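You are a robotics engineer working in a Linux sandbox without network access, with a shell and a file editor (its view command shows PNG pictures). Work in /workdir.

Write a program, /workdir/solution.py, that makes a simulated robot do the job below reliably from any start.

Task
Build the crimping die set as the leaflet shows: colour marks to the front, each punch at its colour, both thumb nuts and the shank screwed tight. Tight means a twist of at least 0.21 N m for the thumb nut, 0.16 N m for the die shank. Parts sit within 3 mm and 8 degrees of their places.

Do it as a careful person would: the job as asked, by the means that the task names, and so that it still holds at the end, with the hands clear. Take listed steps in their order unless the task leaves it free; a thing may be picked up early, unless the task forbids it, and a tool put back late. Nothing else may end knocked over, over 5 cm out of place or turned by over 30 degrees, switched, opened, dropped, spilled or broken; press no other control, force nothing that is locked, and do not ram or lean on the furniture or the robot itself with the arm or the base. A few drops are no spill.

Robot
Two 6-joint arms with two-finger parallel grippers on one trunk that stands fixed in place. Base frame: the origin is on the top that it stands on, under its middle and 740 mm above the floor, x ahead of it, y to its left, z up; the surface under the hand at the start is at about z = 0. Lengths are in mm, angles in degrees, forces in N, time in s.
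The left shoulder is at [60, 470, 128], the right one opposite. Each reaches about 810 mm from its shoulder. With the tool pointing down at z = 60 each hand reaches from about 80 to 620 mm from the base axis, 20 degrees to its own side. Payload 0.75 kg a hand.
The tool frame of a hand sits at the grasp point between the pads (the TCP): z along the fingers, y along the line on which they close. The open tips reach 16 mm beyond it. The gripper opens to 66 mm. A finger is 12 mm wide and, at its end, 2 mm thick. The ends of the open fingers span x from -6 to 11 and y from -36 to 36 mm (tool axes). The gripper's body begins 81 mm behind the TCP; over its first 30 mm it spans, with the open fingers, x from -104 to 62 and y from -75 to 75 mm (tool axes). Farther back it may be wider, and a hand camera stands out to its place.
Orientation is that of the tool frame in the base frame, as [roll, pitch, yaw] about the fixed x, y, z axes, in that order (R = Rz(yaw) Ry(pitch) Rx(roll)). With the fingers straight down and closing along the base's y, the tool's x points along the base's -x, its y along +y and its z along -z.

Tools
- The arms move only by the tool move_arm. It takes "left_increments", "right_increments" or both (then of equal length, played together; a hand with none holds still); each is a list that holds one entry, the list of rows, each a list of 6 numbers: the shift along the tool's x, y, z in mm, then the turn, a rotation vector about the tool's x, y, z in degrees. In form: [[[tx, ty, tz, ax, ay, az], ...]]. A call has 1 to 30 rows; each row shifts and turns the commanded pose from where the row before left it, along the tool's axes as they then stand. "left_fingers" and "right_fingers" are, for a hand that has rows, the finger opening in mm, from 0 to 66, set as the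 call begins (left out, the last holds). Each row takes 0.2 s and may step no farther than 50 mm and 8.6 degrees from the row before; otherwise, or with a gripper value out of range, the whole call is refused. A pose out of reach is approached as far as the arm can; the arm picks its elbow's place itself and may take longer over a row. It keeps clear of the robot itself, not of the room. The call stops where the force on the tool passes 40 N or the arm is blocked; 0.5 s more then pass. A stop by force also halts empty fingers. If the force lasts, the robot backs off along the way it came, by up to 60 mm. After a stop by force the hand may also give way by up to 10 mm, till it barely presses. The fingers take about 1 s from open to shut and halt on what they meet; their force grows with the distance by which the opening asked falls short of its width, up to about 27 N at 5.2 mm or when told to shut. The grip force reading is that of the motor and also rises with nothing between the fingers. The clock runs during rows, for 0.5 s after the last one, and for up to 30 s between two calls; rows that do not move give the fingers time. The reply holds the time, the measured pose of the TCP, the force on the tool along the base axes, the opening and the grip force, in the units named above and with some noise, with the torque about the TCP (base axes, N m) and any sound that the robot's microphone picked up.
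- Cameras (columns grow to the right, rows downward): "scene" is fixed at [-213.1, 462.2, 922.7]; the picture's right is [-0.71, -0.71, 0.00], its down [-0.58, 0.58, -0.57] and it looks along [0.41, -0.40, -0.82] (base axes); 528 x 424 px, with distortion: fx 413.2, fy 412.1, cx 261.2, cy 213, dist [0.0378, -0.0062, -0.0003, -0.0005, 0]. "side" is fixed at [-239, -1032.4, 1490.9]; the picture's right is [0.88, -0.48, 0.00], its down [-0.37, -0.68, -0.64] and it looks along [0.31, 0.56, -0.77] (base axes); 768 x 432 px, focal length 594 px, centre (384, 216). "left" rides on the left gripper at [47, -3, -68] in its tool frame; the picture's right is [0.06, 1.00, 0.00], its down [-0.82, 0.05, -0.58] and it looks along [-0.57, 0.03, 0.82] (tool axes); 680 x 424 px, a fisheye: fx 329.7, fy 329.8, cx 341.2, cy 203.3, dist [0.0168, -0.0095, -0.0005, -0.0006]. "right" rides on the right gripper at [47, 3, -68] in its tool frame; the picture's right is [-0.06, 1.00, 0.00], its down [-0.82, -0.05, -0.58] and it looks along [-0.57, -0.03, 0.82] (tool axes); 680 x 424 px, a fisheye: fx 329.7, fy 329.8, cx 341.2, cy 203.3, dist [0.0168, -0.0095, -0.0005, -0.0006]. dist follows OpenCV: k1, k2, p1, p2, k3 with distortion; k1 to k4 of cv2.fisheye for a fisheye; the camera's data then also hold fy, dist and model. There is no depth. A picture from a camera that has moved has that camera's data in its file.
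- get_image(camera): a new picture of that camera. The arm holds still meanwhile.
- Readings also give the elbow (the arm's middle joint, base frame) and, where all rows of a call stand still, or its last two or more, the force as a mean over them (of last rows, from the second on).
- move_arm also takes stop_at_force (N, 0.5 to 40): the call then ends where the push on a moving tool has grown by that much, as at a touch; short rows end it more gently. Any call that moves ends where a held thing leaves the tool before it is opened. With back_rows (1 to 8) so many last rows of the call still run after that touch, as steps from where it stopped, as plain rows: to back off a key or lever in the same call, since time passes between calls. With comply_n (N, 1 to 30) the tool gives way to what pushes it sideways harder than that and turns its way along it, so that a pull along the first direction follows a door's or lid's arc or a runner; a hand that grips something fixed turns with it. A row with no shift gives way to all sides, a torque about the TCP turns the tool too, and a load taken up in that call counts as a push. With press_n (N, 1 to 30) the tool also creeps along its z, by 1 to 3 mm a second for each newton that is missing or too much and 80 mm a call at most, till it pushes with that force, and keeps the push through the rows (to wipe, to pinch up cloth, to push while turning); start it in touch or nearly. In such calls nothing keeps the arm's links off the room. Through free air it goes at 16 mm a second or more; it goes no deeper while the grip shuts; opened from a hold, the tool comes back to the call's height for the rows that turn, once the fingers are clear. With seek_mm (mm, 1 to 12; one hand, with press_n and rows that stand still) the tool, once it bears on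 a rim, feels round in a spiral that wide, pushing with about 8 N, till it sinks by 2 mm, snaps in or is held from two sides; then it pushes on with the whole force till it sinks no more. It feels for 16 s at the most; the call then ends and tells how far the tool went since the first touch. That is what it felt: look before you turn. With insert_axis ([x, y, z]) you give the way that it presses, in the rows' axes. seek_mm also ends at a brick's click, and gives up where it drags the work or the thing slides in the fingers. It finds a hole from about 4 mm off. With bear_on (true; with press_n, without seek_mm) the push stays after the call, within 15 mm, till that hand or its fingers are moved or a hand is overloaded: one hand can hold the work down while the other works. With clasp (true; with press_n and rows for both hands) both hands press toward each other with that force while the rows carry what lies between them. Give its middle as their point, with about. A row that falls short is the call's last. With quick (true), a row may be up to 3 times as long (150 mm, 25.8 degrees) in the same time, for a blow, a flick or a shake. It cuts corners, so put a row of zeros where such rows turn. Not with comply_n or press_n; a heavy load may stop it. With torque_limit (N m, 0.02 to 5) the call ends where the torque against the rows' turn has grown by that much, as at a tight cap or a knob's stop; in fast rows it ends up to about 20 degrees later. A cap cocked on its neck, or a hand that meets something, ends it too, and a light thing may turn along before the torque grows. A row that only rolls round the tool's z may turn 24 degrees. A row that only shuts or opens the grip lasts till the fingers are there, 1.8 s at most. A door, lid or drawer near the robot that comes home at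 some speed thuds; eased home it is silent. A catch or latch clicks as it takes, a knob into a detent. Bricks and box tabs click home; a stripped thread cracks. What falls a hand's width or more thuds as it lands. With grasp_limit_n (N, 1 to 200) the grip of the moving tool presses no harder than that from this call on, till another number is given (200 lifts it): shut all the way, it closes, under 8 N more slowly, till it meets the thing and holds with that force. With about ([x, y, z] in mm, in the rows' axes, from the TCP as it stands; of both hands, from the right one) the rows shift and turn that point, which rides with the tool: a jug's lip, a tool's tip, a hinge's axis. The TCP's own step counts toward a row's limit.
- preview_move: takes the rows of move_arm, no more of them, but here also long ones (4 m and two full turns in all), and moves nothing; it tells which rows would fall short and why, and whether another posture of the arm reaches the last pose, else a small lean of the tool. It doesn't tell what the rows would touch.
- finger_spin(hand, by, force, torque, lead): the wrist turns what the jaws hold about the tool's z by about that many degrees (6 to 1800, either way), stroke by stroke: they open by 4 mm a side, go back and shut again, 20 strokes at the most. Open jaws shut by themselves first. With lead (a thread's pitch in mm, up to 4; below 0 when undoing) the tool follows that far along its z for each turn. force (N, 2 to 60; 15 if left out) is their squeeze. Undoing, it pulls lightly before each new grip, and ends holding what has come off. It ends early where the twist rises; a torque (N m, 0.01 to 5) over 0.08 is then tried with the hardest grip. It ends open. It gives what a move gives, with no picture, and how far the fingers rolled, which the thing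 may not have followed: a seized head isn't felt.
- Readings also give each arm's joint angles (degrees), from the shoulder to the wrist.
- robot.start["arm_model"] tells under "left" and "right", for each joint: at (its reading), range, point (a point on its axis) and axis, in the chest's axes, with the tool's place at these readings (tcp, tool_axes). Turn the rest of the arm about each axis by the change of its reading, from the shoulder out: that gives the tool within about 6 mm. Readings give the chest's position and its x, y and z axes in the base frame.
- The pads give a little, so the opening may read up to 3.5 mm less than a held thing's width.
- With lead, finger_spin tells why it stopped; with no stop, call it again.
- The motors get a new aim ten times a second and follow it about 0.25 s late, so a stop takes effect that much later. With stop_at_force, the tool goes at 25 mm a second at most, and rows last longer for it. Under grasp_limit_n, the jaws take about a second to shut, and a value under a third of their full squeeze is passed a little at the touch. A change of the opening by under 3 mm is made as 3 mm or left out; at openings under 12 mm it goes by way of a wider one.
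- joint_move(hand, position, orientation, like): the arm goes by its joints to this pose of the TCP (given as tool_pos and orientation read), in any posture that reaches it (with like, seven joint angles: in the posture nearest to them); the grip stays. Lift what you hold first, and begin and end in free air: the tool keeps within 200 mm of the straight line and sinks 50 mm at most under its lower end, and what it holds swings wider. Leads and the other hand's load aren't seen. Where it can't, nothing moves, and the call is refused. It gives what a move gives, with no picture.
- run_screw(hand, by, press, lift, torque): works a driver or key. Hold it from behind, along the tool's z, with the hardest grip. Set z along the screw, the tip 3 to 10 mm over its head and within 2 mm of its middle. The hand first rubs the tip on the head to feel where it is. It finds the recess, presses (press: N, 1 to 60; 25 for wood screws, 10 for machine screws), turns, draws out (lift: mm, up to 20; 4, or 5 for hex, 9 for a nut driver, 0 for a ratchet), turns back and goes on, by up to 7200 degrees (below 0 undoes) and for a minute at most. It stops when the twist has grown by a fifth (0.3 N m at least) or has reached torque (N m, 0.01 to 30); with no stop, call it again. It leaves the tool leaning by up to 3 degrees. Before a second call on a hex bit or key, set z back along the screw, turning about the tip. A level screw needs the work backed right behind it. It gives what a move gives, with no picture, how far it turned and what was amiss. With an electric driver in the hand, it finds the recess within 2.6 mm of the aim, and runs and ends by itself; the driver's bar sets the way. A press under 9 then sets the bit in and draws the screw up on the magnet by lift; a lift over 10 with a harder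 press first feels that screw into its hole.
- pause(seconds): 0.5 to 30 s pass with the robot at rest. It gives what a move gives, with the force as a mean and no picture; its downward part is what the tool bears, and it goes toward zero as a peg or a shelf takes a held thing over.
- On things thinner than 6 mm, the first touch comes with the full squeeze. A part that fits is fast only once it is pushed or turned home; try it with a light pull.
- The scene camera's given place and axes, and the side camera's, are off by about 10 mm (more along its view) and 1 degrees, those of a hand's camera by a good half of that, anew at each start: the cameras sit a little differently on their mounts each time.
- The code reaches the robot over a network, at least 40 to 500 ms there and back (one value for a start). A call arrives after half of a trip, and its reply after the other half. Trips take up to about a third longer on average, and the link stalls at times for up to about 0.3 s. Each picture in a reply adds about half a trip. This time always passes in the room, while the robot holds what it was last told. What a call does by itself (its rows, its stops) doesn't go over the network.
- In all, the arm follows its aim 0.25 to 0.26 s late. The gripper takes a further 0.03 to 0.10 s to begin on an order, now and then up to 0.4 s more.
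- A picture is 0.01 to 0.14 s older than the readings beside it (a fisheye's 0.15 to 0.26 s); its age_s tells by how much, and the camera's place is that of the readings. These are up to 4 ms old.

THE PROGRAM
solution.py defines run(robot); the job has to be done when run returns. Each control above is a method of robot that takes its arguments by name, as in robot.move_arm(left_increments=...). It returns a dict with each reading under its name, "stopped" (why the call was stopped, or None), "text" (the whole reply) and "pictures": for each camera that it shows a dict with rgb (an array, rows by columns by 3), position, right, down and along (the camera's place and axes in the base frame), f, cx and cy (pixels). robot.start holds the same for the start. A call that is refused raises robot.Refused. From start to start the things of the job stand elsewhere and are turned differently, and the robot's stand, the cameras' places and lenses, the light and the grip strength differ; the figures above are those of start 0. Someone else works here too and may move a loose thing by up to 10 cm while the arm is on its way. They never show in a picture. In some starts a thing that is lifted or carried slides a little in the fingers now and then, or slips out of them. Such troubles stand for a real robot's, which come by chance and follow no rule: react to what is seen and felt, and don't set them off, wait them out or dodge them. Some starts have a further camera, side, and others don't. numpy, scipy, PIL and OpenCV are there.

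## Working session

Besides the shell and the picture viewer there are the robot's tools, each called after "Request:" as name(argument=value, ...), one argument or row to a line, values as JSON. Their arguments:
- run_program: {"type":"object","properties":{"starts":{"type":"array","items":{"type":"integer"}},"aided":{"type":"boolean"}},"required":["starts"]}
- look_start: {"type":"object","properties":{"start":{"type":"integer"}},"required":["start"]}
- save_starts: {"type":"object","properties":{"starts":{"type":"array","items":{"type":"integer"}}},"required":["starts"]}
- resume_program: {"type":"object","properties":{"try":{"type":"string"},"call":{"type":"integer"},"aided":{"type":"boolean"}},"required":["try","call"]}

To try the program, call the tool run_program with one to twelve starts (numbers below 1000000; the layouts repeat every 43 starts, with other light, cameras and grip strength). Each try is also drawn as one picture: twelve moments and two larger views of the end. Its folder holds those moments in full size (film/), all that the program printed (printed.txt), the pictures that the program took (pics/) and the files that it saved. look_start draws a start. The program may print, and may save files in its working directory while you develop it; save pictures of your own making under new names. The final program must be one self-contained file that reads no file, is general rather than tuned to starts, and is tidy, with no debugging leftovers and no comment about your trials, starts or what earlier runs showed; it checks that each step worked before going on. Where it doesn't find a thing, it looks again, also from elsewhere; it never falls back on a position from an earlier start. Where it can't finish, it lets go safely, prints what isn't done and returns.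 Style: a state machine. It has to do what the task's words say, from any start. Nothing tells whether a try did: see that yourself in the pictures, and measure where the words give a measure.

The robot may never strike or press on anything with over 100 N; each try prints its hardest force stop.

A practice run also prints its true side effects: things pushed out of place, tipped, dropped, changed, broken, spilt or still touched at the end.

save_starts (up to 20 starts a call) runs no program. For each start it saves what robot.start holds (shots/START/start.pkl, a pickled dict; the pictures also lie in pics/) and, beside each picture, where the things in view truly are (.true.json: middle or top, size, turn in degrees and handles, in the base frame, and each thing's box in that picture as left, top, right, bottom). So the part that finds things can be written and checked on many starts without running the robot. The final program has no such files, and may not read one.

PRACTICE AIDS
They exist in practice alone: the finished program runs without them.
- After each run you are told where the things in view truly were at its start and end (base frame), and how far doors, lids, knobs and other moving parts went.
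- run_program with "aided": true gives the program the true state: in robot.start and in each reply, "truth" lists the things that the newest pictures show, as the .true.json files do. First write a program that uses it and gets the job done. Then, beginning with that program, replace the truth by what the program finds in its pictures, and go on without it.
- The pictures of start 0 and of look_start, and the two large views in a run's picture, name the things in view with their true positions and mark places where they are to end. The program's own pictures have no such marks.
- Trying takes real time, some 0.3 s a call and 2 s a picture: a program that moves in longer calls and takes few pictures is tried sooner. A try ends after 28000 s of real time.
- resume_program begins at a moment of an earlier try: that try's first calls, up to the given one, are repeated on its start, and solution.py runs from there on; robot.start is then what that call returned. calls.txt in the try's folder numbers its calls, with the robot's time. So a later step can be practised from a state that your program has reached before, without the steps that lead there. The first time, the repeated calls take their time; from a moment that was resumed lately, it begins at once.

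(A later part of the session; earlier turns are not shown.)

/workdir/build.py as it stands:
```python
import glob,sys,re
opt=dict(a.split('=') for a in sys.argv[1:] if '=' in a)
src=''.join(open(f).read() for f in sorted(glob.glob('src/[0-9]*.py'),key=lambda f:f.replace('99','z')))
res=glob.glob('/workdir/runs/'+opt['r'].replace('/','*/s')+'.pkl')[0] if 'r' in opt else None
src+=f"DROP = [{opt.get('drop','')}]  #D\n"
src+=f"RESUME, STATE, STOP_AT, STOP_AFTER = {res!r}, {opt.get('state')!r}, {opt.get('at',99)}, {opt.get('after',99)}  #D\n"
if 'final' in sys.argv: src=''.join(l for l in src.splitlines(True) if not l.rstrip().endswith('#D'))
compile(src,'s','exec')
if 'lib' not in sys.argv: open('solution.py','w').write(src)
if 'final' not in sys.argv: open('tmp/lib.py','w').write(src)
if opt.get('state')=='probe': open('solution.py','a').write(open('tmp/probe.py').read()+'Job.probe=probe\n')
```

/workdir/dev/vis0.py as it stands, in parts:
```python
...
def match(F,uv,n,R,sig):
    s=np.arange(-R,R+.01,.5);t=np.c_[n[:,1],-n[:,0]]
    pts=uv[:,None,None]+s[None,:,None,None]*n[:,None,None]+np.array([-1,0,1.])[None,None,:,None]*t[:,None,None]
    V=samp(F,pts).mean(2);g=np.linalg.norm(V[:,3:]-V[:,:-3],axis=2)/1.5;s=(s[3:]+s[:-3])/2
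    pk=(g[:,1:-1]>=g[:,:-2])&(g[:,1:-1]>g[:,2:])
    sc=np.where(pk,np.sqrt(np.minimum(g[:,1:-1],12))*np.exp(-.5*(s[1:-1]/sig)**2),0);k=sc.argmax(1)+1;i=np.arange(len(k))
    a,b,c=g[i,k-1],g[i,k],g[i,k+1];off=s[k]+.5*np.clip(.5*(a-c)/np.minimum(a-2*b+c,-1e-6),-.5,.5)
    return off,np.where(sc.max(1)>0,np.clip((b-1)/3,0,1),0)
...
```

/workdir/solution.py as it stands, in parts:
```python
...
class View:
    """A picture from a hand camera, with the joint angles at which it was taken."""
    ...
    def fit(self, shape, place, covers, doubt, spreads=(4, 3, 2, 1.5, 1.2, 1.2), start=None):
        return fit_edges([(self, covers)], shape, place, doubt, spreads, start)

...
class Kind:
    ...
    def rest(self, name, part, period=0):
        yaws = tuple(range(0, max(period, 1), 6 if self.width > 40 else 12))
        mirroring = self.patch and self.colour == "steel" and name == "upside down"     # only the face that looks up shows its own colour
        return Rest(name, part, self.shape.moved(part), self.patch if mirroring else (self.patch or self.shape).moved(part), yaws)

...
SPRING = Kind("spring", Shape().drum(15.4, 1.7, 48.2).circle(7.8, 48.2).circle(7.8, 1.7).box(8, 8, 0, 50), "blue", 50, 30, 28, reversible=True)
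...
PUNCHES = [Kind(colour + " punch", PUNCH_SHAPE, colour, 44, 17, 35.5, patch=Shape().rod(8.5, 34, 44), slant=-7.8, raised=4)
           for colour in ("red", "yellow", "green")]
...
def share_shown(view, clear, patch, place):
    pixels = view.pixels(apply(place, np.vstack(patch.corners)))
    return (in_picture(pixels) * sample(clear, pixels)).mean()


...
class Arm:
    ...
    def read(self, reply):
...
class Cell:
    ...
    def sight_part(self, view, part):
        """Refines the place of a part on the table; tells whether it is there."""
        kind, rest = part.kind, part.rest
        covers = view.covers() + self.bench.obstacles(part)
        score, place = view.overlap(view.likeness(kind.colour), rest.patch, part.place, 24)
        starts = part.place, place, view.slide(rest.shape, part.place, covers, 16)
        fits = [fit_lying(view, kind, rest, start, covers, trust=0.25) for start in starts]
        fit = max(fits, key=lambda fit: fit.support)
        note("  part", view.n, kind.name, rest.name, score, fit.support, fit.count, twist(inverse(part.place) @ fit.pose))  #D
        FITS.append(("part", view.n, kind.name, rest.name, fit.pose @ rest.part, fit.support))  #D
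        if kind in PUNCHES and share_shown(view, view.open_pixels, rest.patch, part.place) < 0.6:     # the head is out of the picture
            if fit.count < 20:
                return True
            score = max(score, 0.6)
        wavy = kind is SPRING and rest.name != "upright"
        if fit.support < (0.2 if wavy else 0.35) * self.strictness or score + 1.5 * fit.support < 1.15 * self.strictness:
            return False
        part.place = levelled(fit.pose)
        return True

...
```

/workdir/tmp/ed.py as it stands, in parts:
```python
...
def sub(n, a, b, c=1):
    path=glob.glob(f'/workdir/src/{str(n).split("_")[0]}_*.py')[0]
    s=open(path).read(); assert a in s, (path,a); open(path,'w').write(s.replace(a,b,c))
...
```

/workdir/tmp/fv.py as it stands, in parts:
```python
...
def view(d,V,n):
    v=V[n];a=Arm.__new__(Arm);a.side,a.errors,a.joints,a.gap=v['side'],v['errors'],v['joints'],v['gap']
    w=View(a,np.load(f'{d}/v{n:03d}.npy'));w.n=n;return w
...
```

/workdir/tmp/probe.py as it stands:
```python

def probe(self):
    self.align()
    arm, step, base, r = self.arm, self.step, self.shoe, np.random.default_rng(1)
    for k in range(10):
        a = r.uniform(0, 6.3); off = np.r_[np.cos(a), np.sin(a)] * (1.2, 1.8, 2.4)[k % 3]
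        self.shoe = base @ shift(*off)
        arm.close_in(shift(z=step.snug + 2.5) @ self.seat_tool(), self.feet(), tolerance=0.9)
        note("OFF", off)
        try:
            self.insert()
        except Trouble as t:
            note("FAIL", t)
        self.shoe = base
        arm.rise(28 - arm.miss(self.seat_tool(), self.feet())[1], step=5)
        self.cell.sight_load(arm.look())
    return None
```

View /workdir/tmp/a.png

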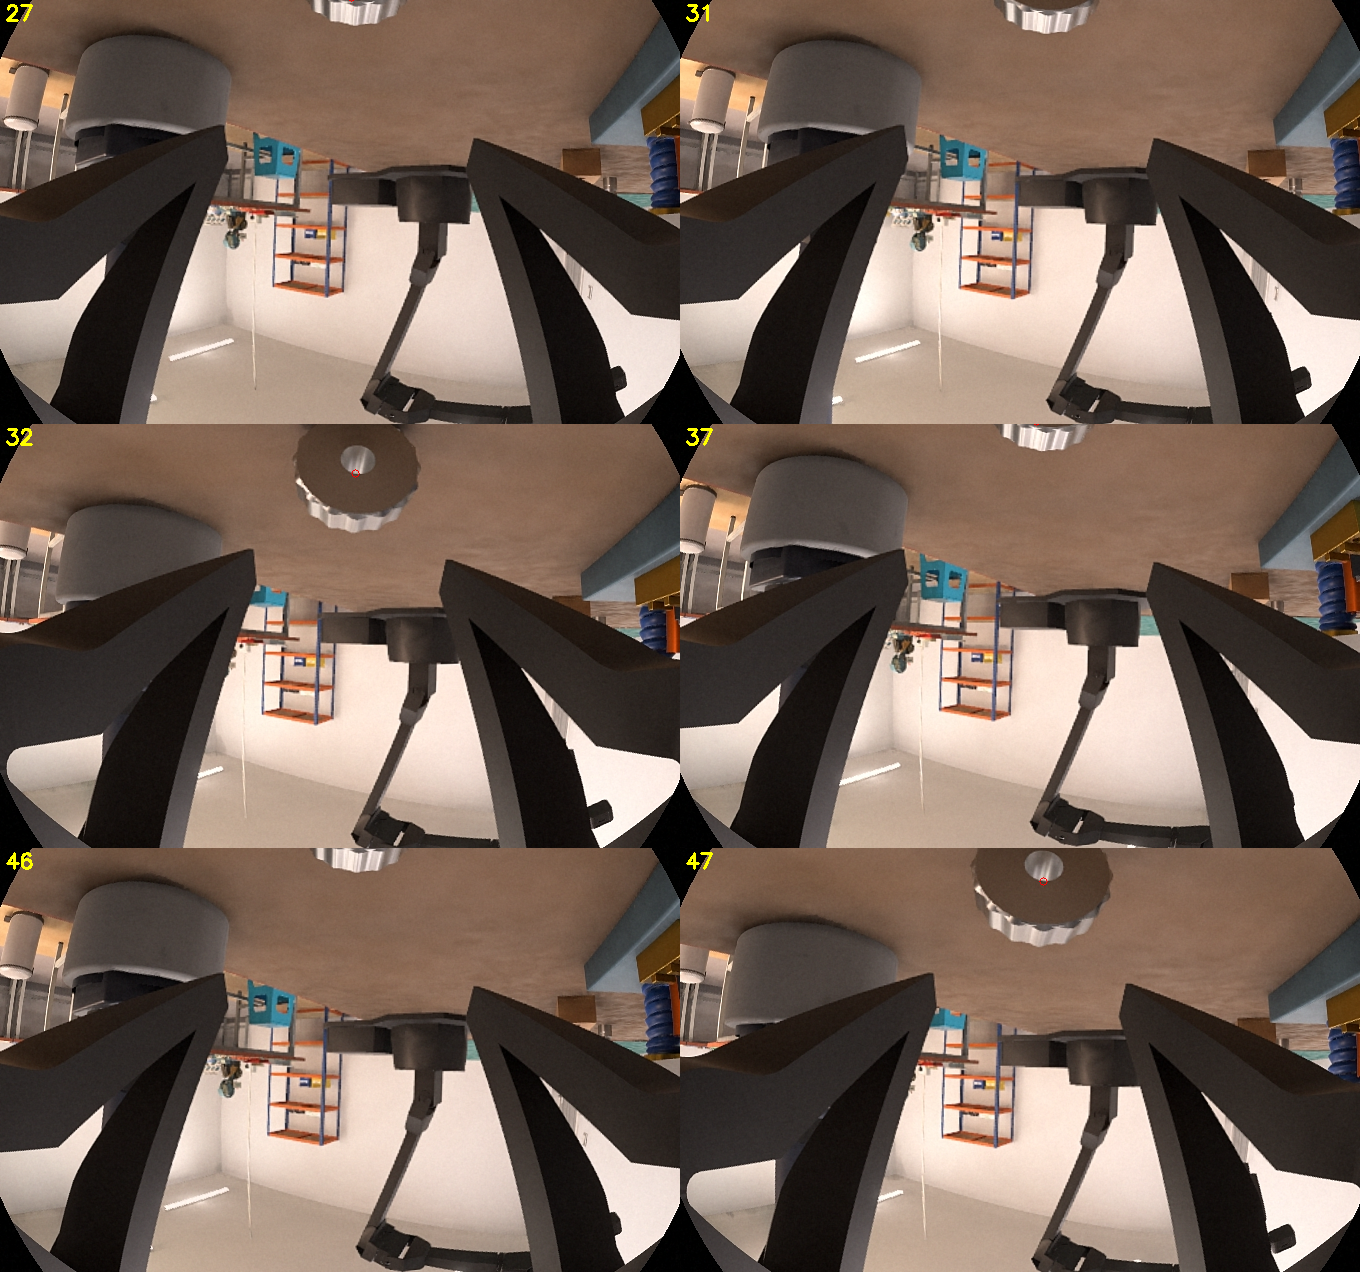

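```bash
cd /workdir && ls -la --time-style=full-iso runs/064_start54/{calls.txt,notes.txt,film.png,s1518.pkl} solution.py; cat tmp/ed.py; cat > tmp/e.py <<'E'
from ed import *
sub(8,'''        if kind in PUNCHES and share_shown(view, view.open_pixels, rest.patch, part.place) < 0.6:     # the head is out of the picture
            if fit.count < 20:
                return True
            score = max(score, 0.6)
        wavy = kind is SPRING and rest.name != "upright"
        if fit.support < (0.2 if wavy else 0.35) * self.strictness or score + 1.5 * fit.support < 1.15 * self.strictness:
            return False
''','''        fallen = rest.name != "upright"
        if (fallen or kind in PUNCHES) and share_shown(view, view.open_pixels, rest.patch, part.place) < 0.6:
            if fit.count < 20:      # out of the picture of a leaning hand
                return True
            score = max(score, 0.6)
        edges, total = 0.2 if fallen and kind is SPRING else 0.35, 0.95 if fallen else 1.15
        if fit.support < edges * self.strictness or score + 1.5 * fit.support < total * self.strictness:
            return False
''')
E
cd tmp && python e.py && cd .. && python build.py lib && grep -h "^  part" runs/0[4-6]*/notes.txt | grep -v upright | awk '{print}' | python -c "
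import sys,re
rows=[]
for l in sys.stdin:
    m=re.match(r'\s+part (\d+) (.*?) (-?[\d.]+) ([\d.]+) (\d+) \[',l)
    if m: rows.append((float(m[3])+1.5*float(m[4]),l.rstrip()))
rows.sort(); print(len(rows))
for s,l in rows[:40]: print(round(s,2),l)
"
```

```text
-rw-r--r-- 1 agent agent   46418 1970-01-01 00:00:00.000000000 +0000 runs/064_start54/calls.txt
-rw-r--r-- 1 agent agent 1275972 1970-01-01 00:00:00.000000000 +0000 runs/064_start54/film.png
-rw-r--r-- 1 agent agent   15904 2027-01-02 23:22:26.416591706 +0000 runs/064_start54/notes.txt
-rw-r--r-- 1 agent agent  359893 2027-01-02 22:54:50.440459495 +0000 runs/064_start54/s1518.pkl
-rw-r--r-- 1 agent agent  145261 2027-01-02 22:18:31.387070777 +0000 solution.py
import glob
def sub(n, a, b, c=1):
    path=glob.glob(f'/workdir/src/{str(n).split("_")[0]}_*.py')[0]
    s=open(path).read(); assert a in s, (path,a); open(path,'w').write(s.replace(a,b,c))
def method(n, name, new):
    """replace a method/function (by name) with new text"""
    import re
    path=glob.glob(f'/workdir/src/{str(n).split("_")[0]}_*.py')[0]; L=open(path).read().split('\n')
    i=next(i for i,l in enumerate(L) if re.match(rf'\s*def {name}\(',l)); ind=len(L[i])-len(L[i].lstrip())
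    j=i+1
    while j<len(L) and (not L[j].strip() or len(L[j])-len(L[j].lstrip())>ind): j+=1
    while not L[j-1].strip(): j-=1
    if not new.strip(): j+=1
    open(path,'w').write('\n'.join(L[:i]+(new.strip('\n').split('\n') if new.strip() else [])+L[j:]))
313
0.0   part 11 yellow punch upside down 0.00 0.00 0 [0. 0. 0. 0. 0. 0.]
0.0   part 15 yellow punch upside down 0.00 0.00 0 [0. 0. 0. 0. 0. 0.]
0.0   part 19 yellow punch upside down 0.00 0.00 0 [0. 0. 0. 0. 0. 0.]
0.0   part 24 yellow punch upside down 0.00 0.00 0 [0. 0. 0. 0. 0. 0.]
0.0   part 28 yellow punch upside down 0.00 0.00 0 [0. 0. 0. 0. 0. 0.]
0.0   part 3 yellow punch upside down 0.00 0.00 0 [0. 0. 0. 0. 0. 0.]
0.0   part 7 yellow punch upside down 0.00 0.00 0 [0. 0. 0. 0. 0. 0.]
0.6   part 27 thumb nut lying 0.42 0.12 17 [-8.3  2.1  0.1 -0.  -0.   0.4]
0.71   part 42 thumb nut lying 0.36 0.23 13 [-6.5  3.2 -0.  -0.   0.   1.2]
0.77   part 135 stop post lying 0.44 0.22 55 [ 9.1  2.  -0.  -0.   0.  -9.1]
0.8   part 46 thumb nut lying 0.39 0.27 15 [-7.8  1.2  0.  -0.   0.   1.2]
0.85   part 37 thumb nut lying 0.43 0.28 18 [-7.9  1.8 -0.1 -0.  -0.  -2.3]
1.0   part 32 thumb nut lying 0.25 0.50 42 [ 0.5  0.   0.1 -0.   0.1 -0. ]
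1.11   part 177 spring lying 0.80 0.21 70 [-0.4 -0.   0.3 -0.  -0.   1.6]
1.14   part 47 thumb nut lying 0.31 0.55 38 [ 6.7 -1.8 -2.  -0.6 -2.6  2.3]
1.17   part 69 strip guide on its side 0.07 0.73 89 [-0.6  0.3 -0.5  0.1  0.1  0.4]
1.19   part 176 spring lying 0.78 0.27 45 [ 0.1  0.2  0.1 -0.  -0.2 -1.2]
1.21   part 226 thumb nut lying 0.34 0.58 38 [-3.6  2.   0.6  0.5  1.2 -2.5]
1.22   part 68 strip guide on its side 0.03 0.79 94 [-2.2  0.1 -1.6  0.2 -0.1  0.9]
1.24   part 227 thumb nut lying 0.21 0.69 48 [ 1.2 -0.6  0.2  0.   0.2  4.4]
1.28   part 103 spring lying 0.86 0.28 68 [-1.4  0.7  0.3 -0.  -0.1  0.3]
1.29   part 91 spring lying 0.87 0.28 69 [-0.3  0.8  0.1  0.   0.1 -2.7]
1.3   part 99 spring lying 0.87 0.29 68 [ 0.2  0.8  0.6 -0.  -0.1 -3. ]
1.32   part 83 spring lying 0.86 0.31 68 [ 1.2  0.3 -0.3  0.  -0.5 -3.1]
1.33   part 87 spring lying 0.87 0.31 68 [ 0.1 -0.2  0.7  0.  -0.  -0.4]
1.34   part 95 spring lying 0.88 0.31 68 [-0.2  0.6 -1.  -0.   0.2  0.2]
1.35   part 108 spring lying 0.87 0.32 68 [-0.1 -0.3 -0.1  0.  -0.   1.2]
1.36   part 109 spring lying 0.88 0.32 68 [-0.1 -0.1  0.4  0.  -0.1  0.6]
1.36   part 149 spring lying 0.88 0.32 68 [-0.1  0.3 -0.4 -0.  -0.   0. ]
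1.36   part 12 thumb nut lying 0.27 0.73 49 [-1.2  0.9 -0.9 -0.   0.2 -0.5]
1.42   part 11 thumb nut lying 0.46 0.64 11 [ 1.1 -0.7 -0.4 -0.2 -0.3  0.1]
1.46   part 148 spring lying 0.89 0.38 69 [ 1.3 -0.9 -0.8 -0.3 -0.4 -0.6]
1.46   part 168 spring lying 0.89 0.38 68 [ 1.2  0.2 -0.1  0.  -0.4 -0.7]
1.46   part 24 thumb nut lying 0.77 0.46 91 [ 0.4  0.3  0.   0.3 -0.4  0.8]
1.47   part 107 spring lying 0.87 0.40 68 [-0.1 -0.4  0.3  0.  -0.   1.6]
1.48   part 91 spring lying 0.88 0.40 68 [ 0.2 -0.4 -0.1  0.  -0.3  0.4]
1.48   part 166 spring lying 0.90 0.39 69 [-0.2 -0.1  0.7  0.   0.1 -0.1]
1.49   part 173 yellow punch lying 0.65 0.56 52 [-0.5  1.3 -0.1 -0.   0.  -1.5]
1.51   part 162 yellow punch lying 0.50 0.67 49 [ 1.2 -0.2  1.9 -0.   0.1  1.8]
1.51   part 176 spring lying 0.88 0.42 69 [ 1.2  0.2 -1.7  0.  -0.7  0.8]
```

```bash
cd /workdir && rm -rf tmp/src_064 && cp -r src tmp/src_064 && python build.py r=059_start55/920 at=13 && grep -n "calls=9[0-3]" runs/059_start55/notes.txt | head
```

```text
523:== grasp t=1265 calls=905
526:== lift t=1270 calls=909
529:== recover t=1284 calls=919
531:== choose t=1285 calls=920
532:== search t=1285 calls=920
```

Request:
resume_program(
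  try="059_start55",
  call=920,
)

```text
start 55: the program ran to its end; ended at 1597 s after 230 calls; force stops 0; side effects: none; picture: runs/065_start55/film.png
truly, at the start (base frame, mm): die shoe middle [216.0, -154.0, 63.0], turned -75.0 degrees; anvil middle [17.0, -100.0, 12.0], turned 40.0 degrees; strip guide middle [265.0, 196.0, 10.0], turned 59.0 degrees; stop post middle [314.0, 345.0, 20.0], turned 180.0 degrees; die spring middle [275.0, 110.0, 25.0], turned 24.0 degrees; guide bush middle [350.0, 229.0, 14.0], turned -15.0 degrees; strip guide middle [181.0, 155.0, 10.0], turned 174.0 degrees; stop post middle [120.0, 260.0, 20.0], turned -141.0 degrees; die spring middle [208.0, 216.0, 25.0], turned -88.0 degrees; guide bush middle [111.0, 209.0, 14.0], turned 57.0 degrees; punch plate middle [370.0, 19.0, 6.0], turned 90.0 degrees; wire punch middle [198.0, -451.0, 26.0], turned -78.0 degrees; sleeve punch middle [181.0, -368.0, 26.0], turned -78.0 degrees; trim punch middle [189.0, -410.0, 26.0], turned -78.0 degrees; top plate middle [345.0, -237.0, 11.0], turned -97.0 degrees; thumb nut middle [260.0, -313.0, 8.0], turned -85.0 degrees
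truly, at the end (base frame, mm): die shoe middle [216.0, -154.0, 63.0], turned -75.0 degrees; anvil middle [216.0, -154.0, 34.0], turned 106.0 degrees; strip guide middle [179.0, -164.0, 32.0], turned 105.0 degrees; stop post middle [203.0, -108.0, 42.0], turned 122.0 degrees; die spring middle [196.0, -81.0, 47.0], turned 14.0 degrees; guide bush middle [196.0, -80.0, 86.0], turned -37.0 degrees; strip guide middle [252.0, -144.0, 32.0], turned 106.0 degrees; stop post middle [229.0, -200.0, 42.0], turned 131.0 degrees; die spring middle [235.0, -227.0, 47.0], turned -108.0 degrees; guide bush middle [236.0, -227.0, 86.0], turned 15.0 degrees; punch plate middle [216.0, -154.0, 83.0], turned -75.0 degrees; wire punch middle [211.0, -131.0, 77.0], turned -134.0 degrees; sleeve punch middle [216.0, -155.0, 77.0], turned -41.0 degrees; trim punch middle [223.0, -178.0, 77.0], turned -9.0 degrees; top plate middle [345.0, -237.0, 11.0], turned -97.0 degrees; thumb nut middle [260.0, -313.0, 8.0], turned -85.0 degrees
lift: the right arm was stopped
Not done: top plate, thumb nut, thumb nut, shank
```

```bash
cd /workdir && cut -c1-170 runs/065_start55/notes.txt | head -90
```

```text
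== search t=1285 calls=920
found yellow punch upside down 0.62 [ 108.9 -336.7   -0. ] -0.00
identify yellow punch [1, 2] [('upside down', 0.6), ('upright', 0.03)]
== choose t=1304 calls=928
plan yellow punch upside down [ 109.5 -337.5] right 55.83 lying [  86.9 -165.     8.5] [105.8   5.3 140.3 -60.   45.6 -52. ]
== approach t=1304 calls=928
  part 3 yellow punch upside down 0.00 0.00 0 [0. 0. 0. 0. 0. 0.]
   close n0.5/5.5 g2.2/-0.1 n0.2/5.0 g0.6/-0.6
  part 4 yellow punch upside down 0.32 0.73 30 [4.6 1.6 3.1 0.1 0.1 0. ]
   close n2.1/0.4 n0.6/9.2 g0.9/6.9 g0.4/5.2 g1.2/2.1 g0.7/-0.6
== grasp t=1330 calls=944
   lower g0.7/13.2:3 g1.1/7.2:1 g0.9/4.4:2 g1.0/1.3:1 g0.5/-1.2:1
  gap [3.3 3.4 3.8 1.4 1.2 2.8] 8.80 9.29 30.40 [ 1.1  1.2  1.  -0.4 -0.2  0.5]
== lift t=1337 calls=950
  load 5 1.25 0.81 1.25 0.81 42 [-0.9 -0.3  4.7  0.1 -1.1 -0.1]
== set_down t=1344 calls=957
  load 6 1.26 0.71 1.26 0.71 42 [-0.2  0.2  0.3  0.1  0.5 -0.2]
   lower n1.5/54.2:2 g1.5/46.7:2 g1.9/39.9:1 g0.7/32.2:2 g0.4/24.9:2 g1.0/17.7:1 g0.2/11.5:2 g1.6/8.4:2 g1.9/5.6:2 g0.3/3.3:5 g0.5/2.1:8
== choose t=1369 calls=975
plan yellow punch lying [ 106. -154.] right 16.02 lying [ 125.1 -143.     8.5] [ 84.    4.6 127.9  -7.5  45.6  62.2]
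== approach t=1369 calls=975
  part 7 yellow punch lying 0.94 0.75 55 [ 0.3 -0.4  1.   0.   0.3 -0.7]
   close n1.6/4.9 g1.9/0.3
  part 8 yellow punch lying 0.94 0.75 55 [-0.1  0.4  0.2  0.3  0.2 -1.3]
   close g1.2/4.2 g1.5/1.5 g0.9/-0.0
== grasp t=1379 calls=983
   lower g1.3/12.5:1 g0.6/7.4:1 g0.4/4.6:1 g1.1/1.0:2 g0.4/-0.8:2
  gap [3.6 3.6 3.3 1.5 1.2 2.8] 8.70 9.40 29.80 [ 0.1  0.9  1.4  0.1 -0.1 -0.9]
== lift t=1386 calls=989
  load 9 1.46 0.76 1.46 0.76 41 [-0.2  0.1 -0.1 -0.  -0.1 -0.4]
== set_down t=1393 calls=996
  load 10 1.58 0.88 1.58 0.88 41 [ 0.1 -0.1 -0.2  0.   0.   0.4]
   lower n0.5/53.2:1 g0.7/46.0:2 g0.6/39.1:2 g0.7/31.0:2 g0.7/24.6:1 g0.6/17.2:1 g0.5/11.3:1 g0.1/9.6:2 g0.2/6.5:1 g0.1/5.9:6
== choose t=1418 calls=1013
plan yellow punch lying [ 106. -154.] right 5.51 None [ 218.5 -153.4   55. ] [ 85.1  15.4 106.8 -41.   87.1 130.7]
== approach t=1418 calls=1013
  part 11 yellow punch lying 0.96 0.76 55 [-0.6 -0.2  1.4 -0.   0.1  0.9]
   close n1.0/4.8 g1.3/-0.1
  part 12 yellow punch lying 0.97 0.64 55 [ 0.3 -0.   0.9  0.   0.2  0. ]
   close g1.0/4.1 g1.2/2.7 g1.4/-0.6 n0.7/10.4 g1.1/6.3 g1.1/3.9 g0.9/0.8
== grasp t=1436 calls=1026
   lower g1.4/13.4:3 g0.8/7.1:2 g0.3/3.3:2 g1.1/0.8:2
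  gap [3.3 4.5 3.8 1.5 0.8 3.3] 15.50 16.87 29.80 [-0.2  1.  -0.7  0.2 -0.4 -0.2]
== lift t=1442 calls=1031
  load 13 1.37 0.67 1.37 0.67 45 [-0.9  0.1  1.7 -0.  -0.5  0.1]
== align t=1449 calls=1038
  load 14 1.09 0.58 1.09 0.58 45 [ 0.2 -0.2 -0.4  0.4  0.8 -0.5]
  shoe 14 0.68 115 [ 0.8  1.6  0.4  0.4  0.2 -1. ]
  seated 14 punch plate 1.00 38 [-0.6  0.1 -0.1  0.  -0.1]
   close n1.8/6.9 g1.5/-0.7
  load 15 1.22 0.69 1.22 0.69 45 [ 0.1  0.  -0.1 -0.3  0.4  0.4]
  shoe 15 0.65 201 [ 0.2 -0.5  0.2 -0.3 -0.6 -0.8]
  seated 15 punch plate 0.79 94 [-0.1 -0.1  0.  -0.   0.3]
   close n0.6/3.6 n1.0/0.5 n0.2/8.3 g0.2/4.6 g0.5/2.3 g1.7/-0.2 n1.2/9.7 g0.4/7.0 g0.6/4.7 g0.2/1.6 g1.8/-0.3 n1.1/6.4 g1.9/4.5 g1.3/2.8 g0.7/0.8
== insert t=1481 calls=1062
   lower g0.9/33.3:2 g0.7/30.2:1 g0.6/28.3:2 g0.6/22.0:2 g0.8/14.5:2 g0.8/8.0:1 g0.7/5.7:4 g0.6/5.4:8 g0.8/5.2:12
  load 16 1.18 0.92 1.18 0.92 26 [ 0.7  0.   0.8  0.4 -0.8 -0.4]
  left 1.60 1.12
== release t=1490 calls=1072
== verify t=1497 calls=1077
  shoe 17 0.70 165 [-0.1 -0.6  0.7  0.   0.1  0.7]
  seated 17 yellow punch 0.88 16 [ 0.3  0.3 -0.7 -0.   0.2]
== next_step t=1497 calls=1078
== choose t=1497 calls=1078
plan green punch upright [ 195.6 -409.7] right 0.20 None [ 225.4 -176.8   55. ] [ 59.6   1.  112.5   1.9  68.7 -43.8]
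== approach t=1497 calls=1078
  part 18 green punch upright 0.94 0.74 35 [-0.1  0.2 -0.9 -0.1  0.   0. ]
   close n1.4/3.6 g1.4/0.5
  part 19 green punch upright 0.96 0.80 35 [-0.3  0.2  1.3  0.3 -0.1  0.1]
   close g0.7/4.4 g0.2/1.2
== grasp t=1508 calls=1086
   lower g0.5/8.1:1 g1.1/2.1:2 g0.3/-0.7:3
  gap [3.5 5.2 4.5 1.8 0.7 3.2] 15.50 16.71 30.50 [ 0.4 -0.4  1.  -0.2 -0.1  0.6]
== lift t=1513 calls=1090
STOPPED right move_arm stopped in row 2 (right hand): the held thing left the tool; the commanded pose is now the measured one []
TROUBLE the right arm was stopped
== recover t=1515 calls=1092
LOST green punch [ 196.4 -408.5   17.8] [240.2 -88.2  17.8]
== choose t=1518 calls=1094
== search t=1518 calls=1094
found green punch upright 0.78 [ 194.  -409.5   -1.2] 0.00
identify green punch [21, 22] [('upright', 0.72), ('upside down', 0.06), ('lying', 0.05), ('lying', 0.04), ('lying', 0.03), ('lying', 0.03), ('lying', 0.01)]
== choose t=1538 calls=1102
plan green punch upright [ 194.6 -411.3] right 0.45 None [ 225.4 -176.8   55. ] [ 59.6   1.  112.5   1.9  68.7 -43.8]
== approach t=1538 calls=1102
  part 23 green punch upright 0.92 0.94 35 [ 0.5  1.7  0.1 -0.1  0.   0. ]
   close n0.2/4.2 g0.4/0.5
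  part 24 green punch upright 0.95 0.91 35 [-0.2  0.1  0.6 -0.1  0.1  0. ]
   close g0.8/4.4 g1.0/1.9 g1.0/-0.4
== grasp t=1552 calls=1110
```

```bash
cd /workdir && python build.py final && wc solution.py && grep -n "#D\|note(\|pickle\|DROP\|truth\|FITS\|CALLS\|open(" solution.py; python - <<'E'
import ast,re,collections
s=open('/workdir/solution.py').read()
t=ast.parse(s)
names=collections.Counter(re.findall(r'[A-Za-z_]\w*',s))
for n in ast.walk(t):
    if isinstance(n,(ast.FunctionDef,ast.ClassDef)) and names[n.name]<2: print('unused def',n.name)
    if isinstance(n,ast.Name) and isinstance(n.ctx,ast.Store) and names[n.id]<2: print('unused name',n.id,n.lineno)
    if isinstance(n,(ast.Import,ast.ImportFrom)):
        for a in n.names:
            if names[(a.asname or a.name).split('.')[0]]<2: print('unused import',a.name)
    if isinstance(n,ast.Attribute) and isinstance(n.ctx,ast.Store) and names[n.attr]<2: print('unused attr',n.attr,n.lineno)
print(max(map(len,s.split('\n'))))
E
python -m pyflakes solution.py 2>&1 | head; sed -n 1,40p solution.py; grep -n "#" solution.py | cut -c1-200
```

```text
  2632  17016 137286 solution.py
unused def __add__
164
python3.13: No module named pyflakes
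"""Builds the crimping die set with two arms, guided by the hand cameras.

Lengths are in mm and angles in degrees unless a name says otherwise. Poses are 4 x 4 matrices.
The world frame is the base frame with z = 0 on the table. The shoe's frame has x along the
shoe and its front toward -y; a part's frame has z along its holes and z = 0 at its foot.
"""
from copy import copy
from dataclasses import dataclass, field
from functools import cache, cached_property
from itertools import combinations, product

import cv2
import numpy as np
from scipy.ndimage import gaussian_filter
from scipy.optimize import least_squares
from scipy.spatial import ConvexHull
from scipy.spatial.transform import Rotation


# ---------------------------------------------------------------- poses

def rotation(vector):
    """Rotation matrix of a rotation vector in degrees."""
    x, y, z = vector = np.radians(vector)
    angle = np.sqrt(vector @ vector)
    if angle < 1e-12:
        return np.eye(3)
    cross = np.array([[0, -z, y], [z, 0, -x], [-y, x, 0]]) / angle
    return np.eye(3) + np.sin(angle) * cross + (1 - np.cos(angle)) * cross @ cross


def pose(place=(0, 0, 0), turn=(0, 0, 0)):
    matrix = np.eye(4)
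    matrix[:3, :3] = rotation(turn)
    matrix[:3, 3] = place
    return matrix


def shift(x=0.0, y=0.0, z=0.0):
    matrix = np.eye(4)
20:# ---------------------------------------------------------------- poses
112:# ---------------------------------------------------------------- kinematics
145:# ---------------------------------------------------------------- shapes
153:        self.edges = np.zeros((0, 6))       # point, tangent
154:        self.flanks = np.zeros((0, 9))      # point on the axis, axis, radius, slope, side
278:# ---------------------------------------------------------------- the gripper
281:TIP = np.array([3.5, 0.0, 16.0])     # middle of the fingers' ends, in the tool frame
282:FINGER_SECTIONS = (                  # z, then the spans in x and, from the gripping face outward, in y
285:BODY_BOXES = (                       # rail, hand camera, front bracket, motor
334:# ---------------------------------------------------------------- the die set
365:    for x, y in product((-8.5, 8.5), (-7, 7)):      # the ribs' outlines
399:# The robot refuses to move a hand into this room around the base of an arm.
402:LEAFLET_ZONE = 430.0, 400.0     # it stands about this far ahead or farther, and within so much to either side
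411:# ---------------------------------------------------------------- the hand cameras
500:        self.correction = np.eye(4)         # of the hand's place, by what the picture shows
705:# ---------------------------------------------------------------- the parts
711:    part: np.ndarray        # the part's pose in that frame
714:    yaws: tuple             # the headings that look different
724:    width: float            # across the fingers
725:    pinch: float            # height of the finger tips over its foot
726:    period: int = 0         # turn about its z after which it looks the same; 0 for a round part
727:    patch: Shape = None     # the piece of it that has the colour, if not all
729:    slant: float = 0.0      # of its axis, when it lies on its side
730:    raised: float = 0.0     # how high its foot usually is when it stands
731:    weight: float = 0.5     # in N
751:        mirroring = self.patch and self.colour == "steel" and name == "upside down"     # only the face that looks up shows its own colour
784:    step: "Step" = None     # the step that put it on the shoe; its place is then in the shoe's frame
786:    cramped: bool = False   # whether it takes a narrow opening or an odd grasp to get at it
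787:    searches: int = 0       # how often it was looked for in vain
803:    entry: float            # height over the seat at which the part starts to engage
804:    snug: float             # height at which the fit gets close
805:    torque: float = 0.0     # that it has to be screwed to, in N m
806:    host: Kind = None       # the part that takes it, if not the shoe
807:    drop: float = 0.0       # height from which it may be let slide home
834:# ---------------------------------------------------------------- finding things
922:        for score, place in sorted(options, key=lambda option: -option[0])[:None if kind in PUNCHES else headings]:     # a head shows no heading
1075:# ---------------------------------------------------------------- the arms
1081:FRICTION = np.array([0.26, 0.5, 0.45, 0.09, 0.1, 0.3])       # how far a joint trails its command
1083:SOFTNESS = 0.45e-3          # of the shoulder and the elbow, in degrees per N mm
1084:FINE_STEP = 2.3             # the shortest step that the arm follows well
1092:        self.errors = np.zeros(15)          # joint offsets, camera mount, place of the shoulder
1094:        self.aim = self.joints              # joint angles of the commanded pose
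1095:        self.aim_known = False              # stops and screwing shift the commanded pose
1096:        self.bias = np.zeros(6)             # what the commands need beyond sag and friction
1098:        self.direction = np.zeros(6)        # in which each joint last turned
1100:        self.weight = 0.0                   # of what the hand holds, in N
1358:# ---------------------------------------------------------------- the bench and the ways across it
1360:SIGHT = np.array([341.0, 120.0])     # the pixel at which things are looked at: clear of the fingers
1526:# ---------------------------------------------------------------- choosing arm, grasp and way
1528:HOVER = 55.0            # over a grasp, where the part is looked at
1529:ENTRY_HOVER = 14.0      # over the height at which a part starts to engage
1530:SHOVE = 55.0            # how far a part is pushed that cannot be gripped where it lies
1532:IN_SIGHT = TIP + np.array([(10, y, -6) for y in (-7, 0, 7)])     # points that the camera should see at work
1544:    rest: Rest = None       # how it will lie on the table; None if it goes to its seat
1678:            lies = [shift(z=kind.width / 2) @ about_y(90) @ shift(z=-kind.height / 2)]      # level, so that the fingers stay off the table
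1782:# ---------------------------------------------------------------- looking and getting about
1843:        self.load = None            # the part in the hand
1844:        self.held = np.eye(4)       # its pose in the tool frame
1845:        self.strictness = 1.0       # share of the usual match that a picture of the part has to reach
2034:            if fit.count < 20:      # out of the picture of a leaning hand
2109:# ---------------------------------------------------------------- the job
2111:TRIES, RELAYS = 7, 8        # setbacks, and moves by way of the table, allowed within one step of the leaflet
2113:STROKE = 114.0              # how far the wrist turns either way when it screws: as much as one call can watch
2114:SPARE_TORQUE = 0.11         # applied beyond what counts as tight, in N m
2124:        self.seat = None            # the part's pose on the shoe that is aimed at
2125:        self.shoe = None            # the shoe's pose as the working arm last saw it
2127:        self.refused = []           # postures that did not work
2129:        self.idle_torque = 0.1      # what the wrist reads while it turns freely
2143:            except Exception as trouble:        # whatever went wrong, the hands are to end safe and clear
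```

```bash
cd /workdir && grep -v "#D$" src/5_arm.py
```

```text
# ---------------------------------------------------------------- the arms

class Trouble(Exception):
    """A step did not go as planned."""


FRICTION = np.array([0.26, 0.5, 0.45, 0.09, 0.1, 0.3])       # how far a joint trails its command
JOINT_TOLERANCE = np.array([0.02, 0.025, 0.035, 0.06, 0.06, 0.15])
SOFTNESS = 0.45e-3          # of the shoulder and the elbow, in degrees per N mm
FINE_STEP = 2.3             # the shortest step that the arm follows well


class Arm:
    """One arm, its calibration, and the ways to move it. All poses taken and given are true poses."""

    def __init__(self, robot, side):
        self.robot, self.side = robot, side
        self.errors = np.zeros(15)          # joint offsets, camera mount, place of the shoulder
        self.read(robot.start)
        self.aim = self.joints              # joint angles of the commanded pose
        self.aim_known = False              # stops and screwing shift the commanded pose
        self.bias = np.zeros(6)             # what the commands need beyond sag and friction
        self.friction = FRICTION
        self.direction = np.zeros(6)        # in which each joint last turned
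        self.opening = OPEN
        self.weight = 0.0                   # of what the hand holds, in N
        self.sightings = []

    def read(self, reply):
        side = self.side
        turn = Rotation.from_euler("xyz", reply[side + "_orientation"], degrees=True).as_rotvec(degrees=True)
        self.joints = backward(side, pose(reply[side + "_tool_pos"], turn))
        self.force = np.array(reply[side + "_wrist_force"], float)
        self.torque = np.array(reply[side + "_torque"], float)
        self.gap = reply[side + "_finger_gap"]
        self.text = reply.get("text", "")

    def tool_at(self, joints, errors=None):
        errors = self.errors if errors is None else errors
        return shift(*errors[12:]) @ forward(self.side, joints + errors[:6])

    def joints_for(self, tool):
        return backward(self.side, shift(*-self.errors[12:]) @ tool) - self.errors[:6]

    def room(self, tool):
        return joint_room(self.joints_for(tool))

    @property
    def tool(self):
        return self.tool_at(self.joints)

    @property
    def mount(self):
        return MOUNTS[self.side] @ untwist(self.errors[6:12])

    def sag(self, joints):
        """How far the commands have to lie beyond the joints to bear the weight of the arm and its load."""
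        _, q2, q3, q4, q5, _ = np.radians(joints)
        upper, fore = np.sin(q2 + 0.2), np.sin(q2 + q3)
        hand = fore * np.cos(q5) + np.cos(q2 + q3) * np.sin(q5) * np.cos(q4)
        levers = np.array([0, UPPER_ARM * upper, 0, 0, 0, 0]) + np.array([0, 1, 1, 0, 0, 0]) * (FOREARM * fore + HAND * hand)
        own = np.array([0, -upper - 0.5 * fore, -0.62 * fore, 0.65 * np.sin(q4) * np.sin(q5) * fore, -0.45 * hand, 0])
        return own - SOFTNESS * self.weight * levers

    def holding_aim(self):
        """The command that holds the arm where it is; after a stop, the robot keeps it there like that."""
        return self.joints + self.sag(self.joints) + self.bias * (1, 1, 1, 0, 0, 0)

    def look(self):
        reply = self.robot.get_image(camera=self.side)
        view = View(self, reply["pictures"][self.side]["rgb"])
        return view

    def call(self, control, **arguments):
        try:
            reply = getattr(self.robot, control)(**arguments)
        except self.robot.Refused as refusal:
            raise Trouble(f"{control} was refused: {refusal}") from refusal
        self.read(reply)
        if reply["stopped"] or "out of reach" in self.text:
            self.aim, self.aim_known = self.holding_aim(), False
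            return False
        return True

    def send(self, aims, opening=None, rest=0, **options):
        """Runs through the joint aims, one row each if it is short enough. Tells whether the arm got through unstopped."""
        self.opening = self.opening if opening is None else float(np.clip(opening, 0, OPEN))
        path = [self.aim]
        for q in aims:
            step = twist(inverse(forward(self.side, path[-1])) @ forward(self.side, q))
            path += list(np.linspace(path[-1], q, 2 + int(max(norm(step[:3]) / 48, norm(step[3:]) / 8.3)))[1:])
        path += path[-1:] * rest
        for first in range(0, len(path) - 1, 30):
            tools = [forward(self.side, q) for q in path[first:first + 31]]
            rows = [twist(inverse(a) @ b).round(4).tolist() for a, b in zip(tools, tools[1:])]
            if not self.call("move_arm", **{self.side + "_increments": [rows], self.side + "_fingers": self.opening}, **options):
                return False
            self.aim = path[first + len(rows)]
        return True

    def regain_aim(self):
        """Commands the present pose outright, so that the commanded pose is known again."""
        aim = self.joints + self.sag(self.joints) + np.clip(self.bias, -0.5, 0.5)
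        tool = forward(self.side, aim)
        self.aim_known = self.call(
            "joint_move", hand=self.side, position=tool[:3, 3].tolist(),
            orientation=Rotation.from_matrix(tool[:3, :3]).as_euler("xyz", degrees=True).tolist(),
            like=np.insert(aim * JOINT_SIGNS[self.side], 2, 0).tolist())
        self.aim, self.direction = aim if self.aim_known else self.aim, np.zeros(6)

    def sweep(self, path, opening=None, speed=1.0):
        """Moves through free air along straight lines in joint space, starting and ending gently."""
        fine, start = [self.aim], self.joints
        for q in path:
            fine += list(np.linspace(fine[-1], q + self.sag(q), 13)[1:])
        tools = [forward(self.side, q) for q in fine]
        steps = np.array([twist(inverse(a) @ b) for a, b in zip(tools, tools[1:])])
        length = np.r_[0, np.cumsum(np.maximum(norm(steps[:, :3], 1) / (44 * speed), norm(steps[:, 3:], 1) / 7.6) + 1e-6)]
        pace = np.r_[0.3, 0.7, np.ones(max(0, int(np.ceil(length[-1] - 2)))), 0.7, 0.3]
        marks = np.cumsum(pace) / pace.sum() * length[-1]
        aims = np.array([np.interp(marks, length, column) for column in np.transpose(fine)]).T
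        directions = np.clip(4 * np.diff([start, *aims], axis=0), -1, 1)
        if not self.send(aims + self.friction * directions, opening, rest=1):
            raise Trouble(f"the {self.side} arm was stopped on its way")
        self.bias, self.direction = 0.5 * np.clip(path[-1] - self.joints, -0.6, 0.6), np.zeros(6)

    def nudge(self, goal, opening=None):
        """One straight move toward the goal that allows for the joints' friction, and learns from what is still missing."""
        start, end = self.tool, self.joints_for(goal)
        way = twist(inverse(start) @ goal)
        rows = 1 + int(np.ceil(max(norm(way[:3]) / 12, norm(way[3:]) / 3.5)))
        direction = np.sign(end - self.joints) * (abs(end - self.joints) > JOINT_TOLERANCE)
        path = [self.joints_for(start @ untwist(way * (1 - left ** 2))) for left in np.linspace(1, 0, rows + 1)[1:]]
        aims = [np.where(direction != 0, q + self.sag(q) + self.bias + direction * self.friction, self.aim) for q in path]
        if not self.send(aims, opening):
            raise Trouble(f"the {self.side} arm was stopped")
        self.learn(end, direction)

    def learn(self, end, direction):
        missing, turned = abs(direction) * (end - self.joints), direction * self.direction < 0
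        if abs(self.force[2] + self.weight) < 5:
            self.friction = np.clip(self.friction + 0.15 * turned * direction * missing, 0.4 * FRICTION, 2 * FRICTION)
        self.bias = np.clip(self.bias + (0.75 - 0.15 * turned) * missing, -3, 3)
        self.direction = np.where(direction != 0, direction, self.direction)

    def glide(self, aside, down):
        """A short step down that leaves the commanded orientation alone; the arm follows it more truly than any other.

        Of the shift aside, it makes as much as it can without a shoulder or an elbow turning back.
        """
        straight, wanted = (self.joints_for(shift(*part, -down) @ self.tool) - self.joints for part in ((0, 0), aside))
        share = min([1.0] + [0.85 * a / (a - b) for a, b in zip(straight[1:3], wanted[1:3]) if a * b < 0.15 * a * a])
        outward = rotation((0, 0, self.joints[0]))[:2, 0]
        way = np.sign(wanted[0]) * (abs(wanted[0]) > JOINT_TOLERANCE[0])
        end, start = self.joints + wanted, forward(self.side, self.aim)
        swing = end[0] + self.bias[0] + way * self.friction[0] - self.aim[0] if way else 0.0
        wrist = start[:3, 3] - HAND * start[:3, 2] - SHOULDER[self.side]
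        step = np.r_[max(share, 0.5) * (aside @ outward) * outward, -down] + rotation((0, 0, swing)) @ wrist - wrist
        parts = [1 - FINE_STEP / down, 1] if down > 2 * FINE_STEP else [1]
        if not self.send([backward(self.side, shift(*part * step) @ start) for part in parts]):
            raise Trouble(f"the {self.side} arm was stopped")
        self.learn(end, np.array([way, 0, 0, 0, 0, 0]))
        self.direction[1:3] = np.sign(straight[1:3])
        self.bias[1:3] = (self.aim - self.joints - self.sag(self.joints) - self.direction * self.friction)[1:3]

    def step_to(self, goal, points, opening=None):
        """Brings the points of the tool to where the goal puts them: by gliding, if that is enough."""
        off = np.atleast_2d(apply(goal, points) - apply(self.tool, points))
        x, y, z = middle = off.mean(0)
        onward = np.sign(self.joints_for(shift(z=-1) @ self.tool) - self.joints)[1:3] @ self.direction[1:3] == 2
        turned = norm(twist(inverse(self.tool) @ goal)[3:]) > 1.2 or norm((off - middle)[:, :2], 1).max() > 0.45
        if onward and not turned and z < -1 and np.hypot(x, y) < 3 and opening in (None, self.opening):
            self.glide(middle[:2], max(-z, FINE_STEP))
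        else:
            self.nudge(goal, opening)

    def miss(self, goal, points=TIP):
        """How far points of the tool are from where the goal would put them: sideways at the most, and over it."""
        off = np.atleast_2d(apply(self.tool, points) - apply(goal, points))
        return norm(off[:, :2], 1).max(), off[:, 2].mean()

    def close_in(self, goal, points=TIP, tolerance=1.0, opening=None):
        """Comes down to the goal through free air in short steps; starts over if the points end outside the tolerance."""
        for attempt in range(5):
            if attempt:
                self.nudge(shift(z=5.5 * FINE_STEP) @ goal)
            for height in FINE_STEP * np.array([4, 3, 2, 1, 0]):
                if height < self.miss(goal, points)[1] - 1.3 and (height in (0, 2 * FINE_STEP) or tolerance < 1.2):
                    self.step_to(shift(z=height) @ goal, points, opening)
            if self.miss(goal, points)[0] < tolerance * (1 + attempt / 3):
                break

    def lower(self, goal, steps, force=8.0, points=TIP, guided=-np.inf):
        """Goes down the goal's vertical until it is there or bears on something; gives the height that is left.

        steps gives the step for a height. Below the height guided, the tool keeps to the line that it is led along.
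        """
        free, bias, stalls = [], self.bias.copy(), 0
        while (left := self.miss(goal, points)[1]) > 1:
            step = min(steps(left), left)
            self.step_to(shift(z=-step) @ self.tool if left < guided else shift(z=left - step) @ goal, points)
            gone = left - self.miss(goal, points)[1]
            push = self.force[2] + self.weight - np.clip(np.median(free[-4:] or [1]), 0, 3)
            if gone > 0.6 * step and push < force:
                free.append(self.force[2] + self.weight)
                bias, stalls = self.bias.copy(), 0
            else:
                stalls += 1
                if push > 2 * force or (gone < 0.5 * step and push > force) or stalls > 6:
                    break
        self.bias = bias
        return self.miss(goal, points)[1]

    def rise(self, height, step=100.0):
        """Goes straight up, correcting after each step."""
        start = self.tool
        for z in np.linspace(0, height, int(np.ceil(height / step)) + 1)[1:]:
            goal = shift(z=z) @ start
            if self.room(goal) > -2:
                self.nudge(goal)

    def set_fingers(self, opening):
        self.send([], opening, rest=4)

    def relax(self):
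        """Takes back whatever the command lies beyond the arm's place, so that nothing springs when the fingers open."""
        tool, push = forward(self.side, self.joints), self.force + (0, 0, self.weight)
        levers = np.array([forward(self.side, self.joints + 0.01 * axis)[:3, 3] - tool[:3, 3] for axis in np.eye(6)[:3]]) / np.radians(0.01)
        neutral = self.joints + self.sag(self.joints)
        if self.aim_known:
            self.bias[:3] = np.clip(self.aim[:3] + SOFTNESS * levers @ push - neutral[:3], -0.7, 0.7)
        self.send([self.holding_aim()])
        self.direction = np.zeros(6)

    def roll(self, to, down=0.0, opening=None, **options):
        """Turns the last joint to this angle while sinking a little. Tells whether it got there unstopped."""
        aim = self.aim + self.joints_for(shift(z=-down) @ self.tool) - self.joints
        rows = 1 + int(abs(to - self.aim[5]) / 8)
        return self.send(np.linspace(self.aim, np.r_[aim[:5], to], rows + 1)[1:], opening, rest=1, **options)

    def rub(self, goal, radius):
        """Circles about the goal's vertical, ever wider and then back, so that a load that bears on a rim can drop in.

        Pressing down bends the arm sideways as well; gives how far the tool ends beside that vertical.
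        """
        start, turns = self.tool, np.arange(1, 61) / 12
        radii = radius * np.interp(turns, (0, 3.5, 4, 5), (0.12, 1, 1, 0))
        sink = twist(inverse(start) @ goal)
        path = [self.joints_for(shift(*r * rotation((0, 0, 360 * turn))[:2, 0]) @ start @ untwist(sink * min(1, turn)))
                for r, turn in zip(radii, turns)]
        directions = np.clip(np.diff([self.joints, *path], axis=0) / JOINT_TOLERANCE, -1, 1)
        if not self.send([q + self.sag(q) + self.bias + way * self.friction for q, way in zip(path, directions)]):
            raise Trouble(f"the {self.side} arm was stopped")
        self.direction = np.zeros(6)
        return (apply(self.tool, TIP) - apply(goal, TIP))[:2]

    def note_sighting(self, view, thing, fit):
        """Keeps a fit of the shoe or the fingers for the calibration."""
        doubt = np.linalg.inv(fit.information + 1e-4 * np.eye(6)) + np.diag(np.square([0.25] * 3 + [0.1] * 3))
        self.sightings.append((thing, view.joints, inverse(view.camera) @ fit.pose, np.linalg.cholesky(np.linalg.inv(doubt)).T))

    def misfit(self, errors, shoe):
        mount = MOUNTS[self.side] @ untwist(errors[6:12])
        expected = np.array([1, 0.5, 0.5, 5, 5, 5, 8, 8, 8, 0.7, 0.7, 0.7, 10, 10, 10])
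        terms = [errors / expected]
        for thing, joints, seen, weight in self.sightings:
            frame = inverse(shoe) @ self.tool_at(joints, errors) if thing == "shoe" else np.eye(4)
            terms.append(weight @ twist(frame @ mount @ seen))
        return np.concatenate(terms)


def calibrate(arms, shoe):
    """Fits the arms' errors and the shoe's place to all sightings; gives the shoe's pose."""
    def misfit(x):
        return np.concatenate([arm.misfit(errors, on_table(*x[:3])) for arm, errors in zip(arms, x[3:].reshape(-1, 15))])

    start = np.r_[shoe[:2, 3], heading(shoe), np.concatenate([arm.errors for arm in arms])]
    best = least_squares(misfit, start, loss="soft_l1", f_scale=2, max_nfev=8).x
    for arm, errors in zip(arms, best[3:].reshape(-1, 15)):
        arm.errors = errors
    return on_table(*best[:3])
```

```bash
cd /workdir && grep -n -A6 "def look(self)" src/5_arm.py; python - <<'E'
import re
# dev-only lines that leave a needless temporary in the final build
L=open('/workdir/solution.py').read().split('\n')
for i in range(len(L)-1):
    m=re.match(r'\s*(\w+) = ',L[i])
    if m and L[i+1].strip()==f'return {m[1]}': print(i+1,L[i].strip()[:120])
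E
```

```text
71:    def look(self):
72-        reply = self.robot.get_image(camera=self.side)
73-        CALLS[0] += 1  #D
74-        view = View(self, reply["pictures"][self.side]["rgb"])
75-        view.n = len(VIEWS)  #D
76-        VIEWS.append(dict(side=self.side, tag="", joints=self.joints, gap=self.gap, errors=self.errors.copy(), t=self.t, truth=reply.get("truth")))  #D
77-        np.save(f"v{view.n:03d}.npy", view.rgb); pickle.dump((VIEWS, MOVES, FITS), open("log.pkl", "wb"))  #D
274 least = min(least, (near @ self.planes[i, :, :3].T + self.planes[i, :, 3]).max(1).min())
1145 view = View(self, reply["pictures"][self.side]["rgb"])
1598 best = min(best, (cost + cramped + 9 * hidden, index))
1645 best = cheapest([best, Move(arm, grasp, target, 0.5 * cost + seating + leaning)])
1809 best = max(best, fit, key=lambda fit: fit.support * fit.count)
```

```bash
cd /workdir && sed -n 78,79p src/5_arm.py && cat > tmp/e.py <<'E'
from ed import *
sub(5,'''        view = View(self, reply["pictures"][self.side]["rgb"])
''','''        view = View(self, reply["pictures"][self.side]["rgb"])  #D
''')
sub(5,'''        return view
''','''        return view  #D
        return View(self, reply["pictures"][self.side]["rgb"])
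''')
E
cd tmp && python e.py && cd .. && python build.py final && grep -n -A4 "def look(self)" solution.py && rm -rf tmp/src_066 && cp -r src tmp/src_066 && md5sum solution.py
```

```text
        return view

1143:    def look(self):
1144-        reply = self.robot.get_image(camera=self.side)
1145-        return View(self, reply["pictures"][self.side]["rgb"])
1146-
1147-    def call(self, control, **arguments):
6fb5bed52140c53b2abfa74d4a40601f  solution.py
```

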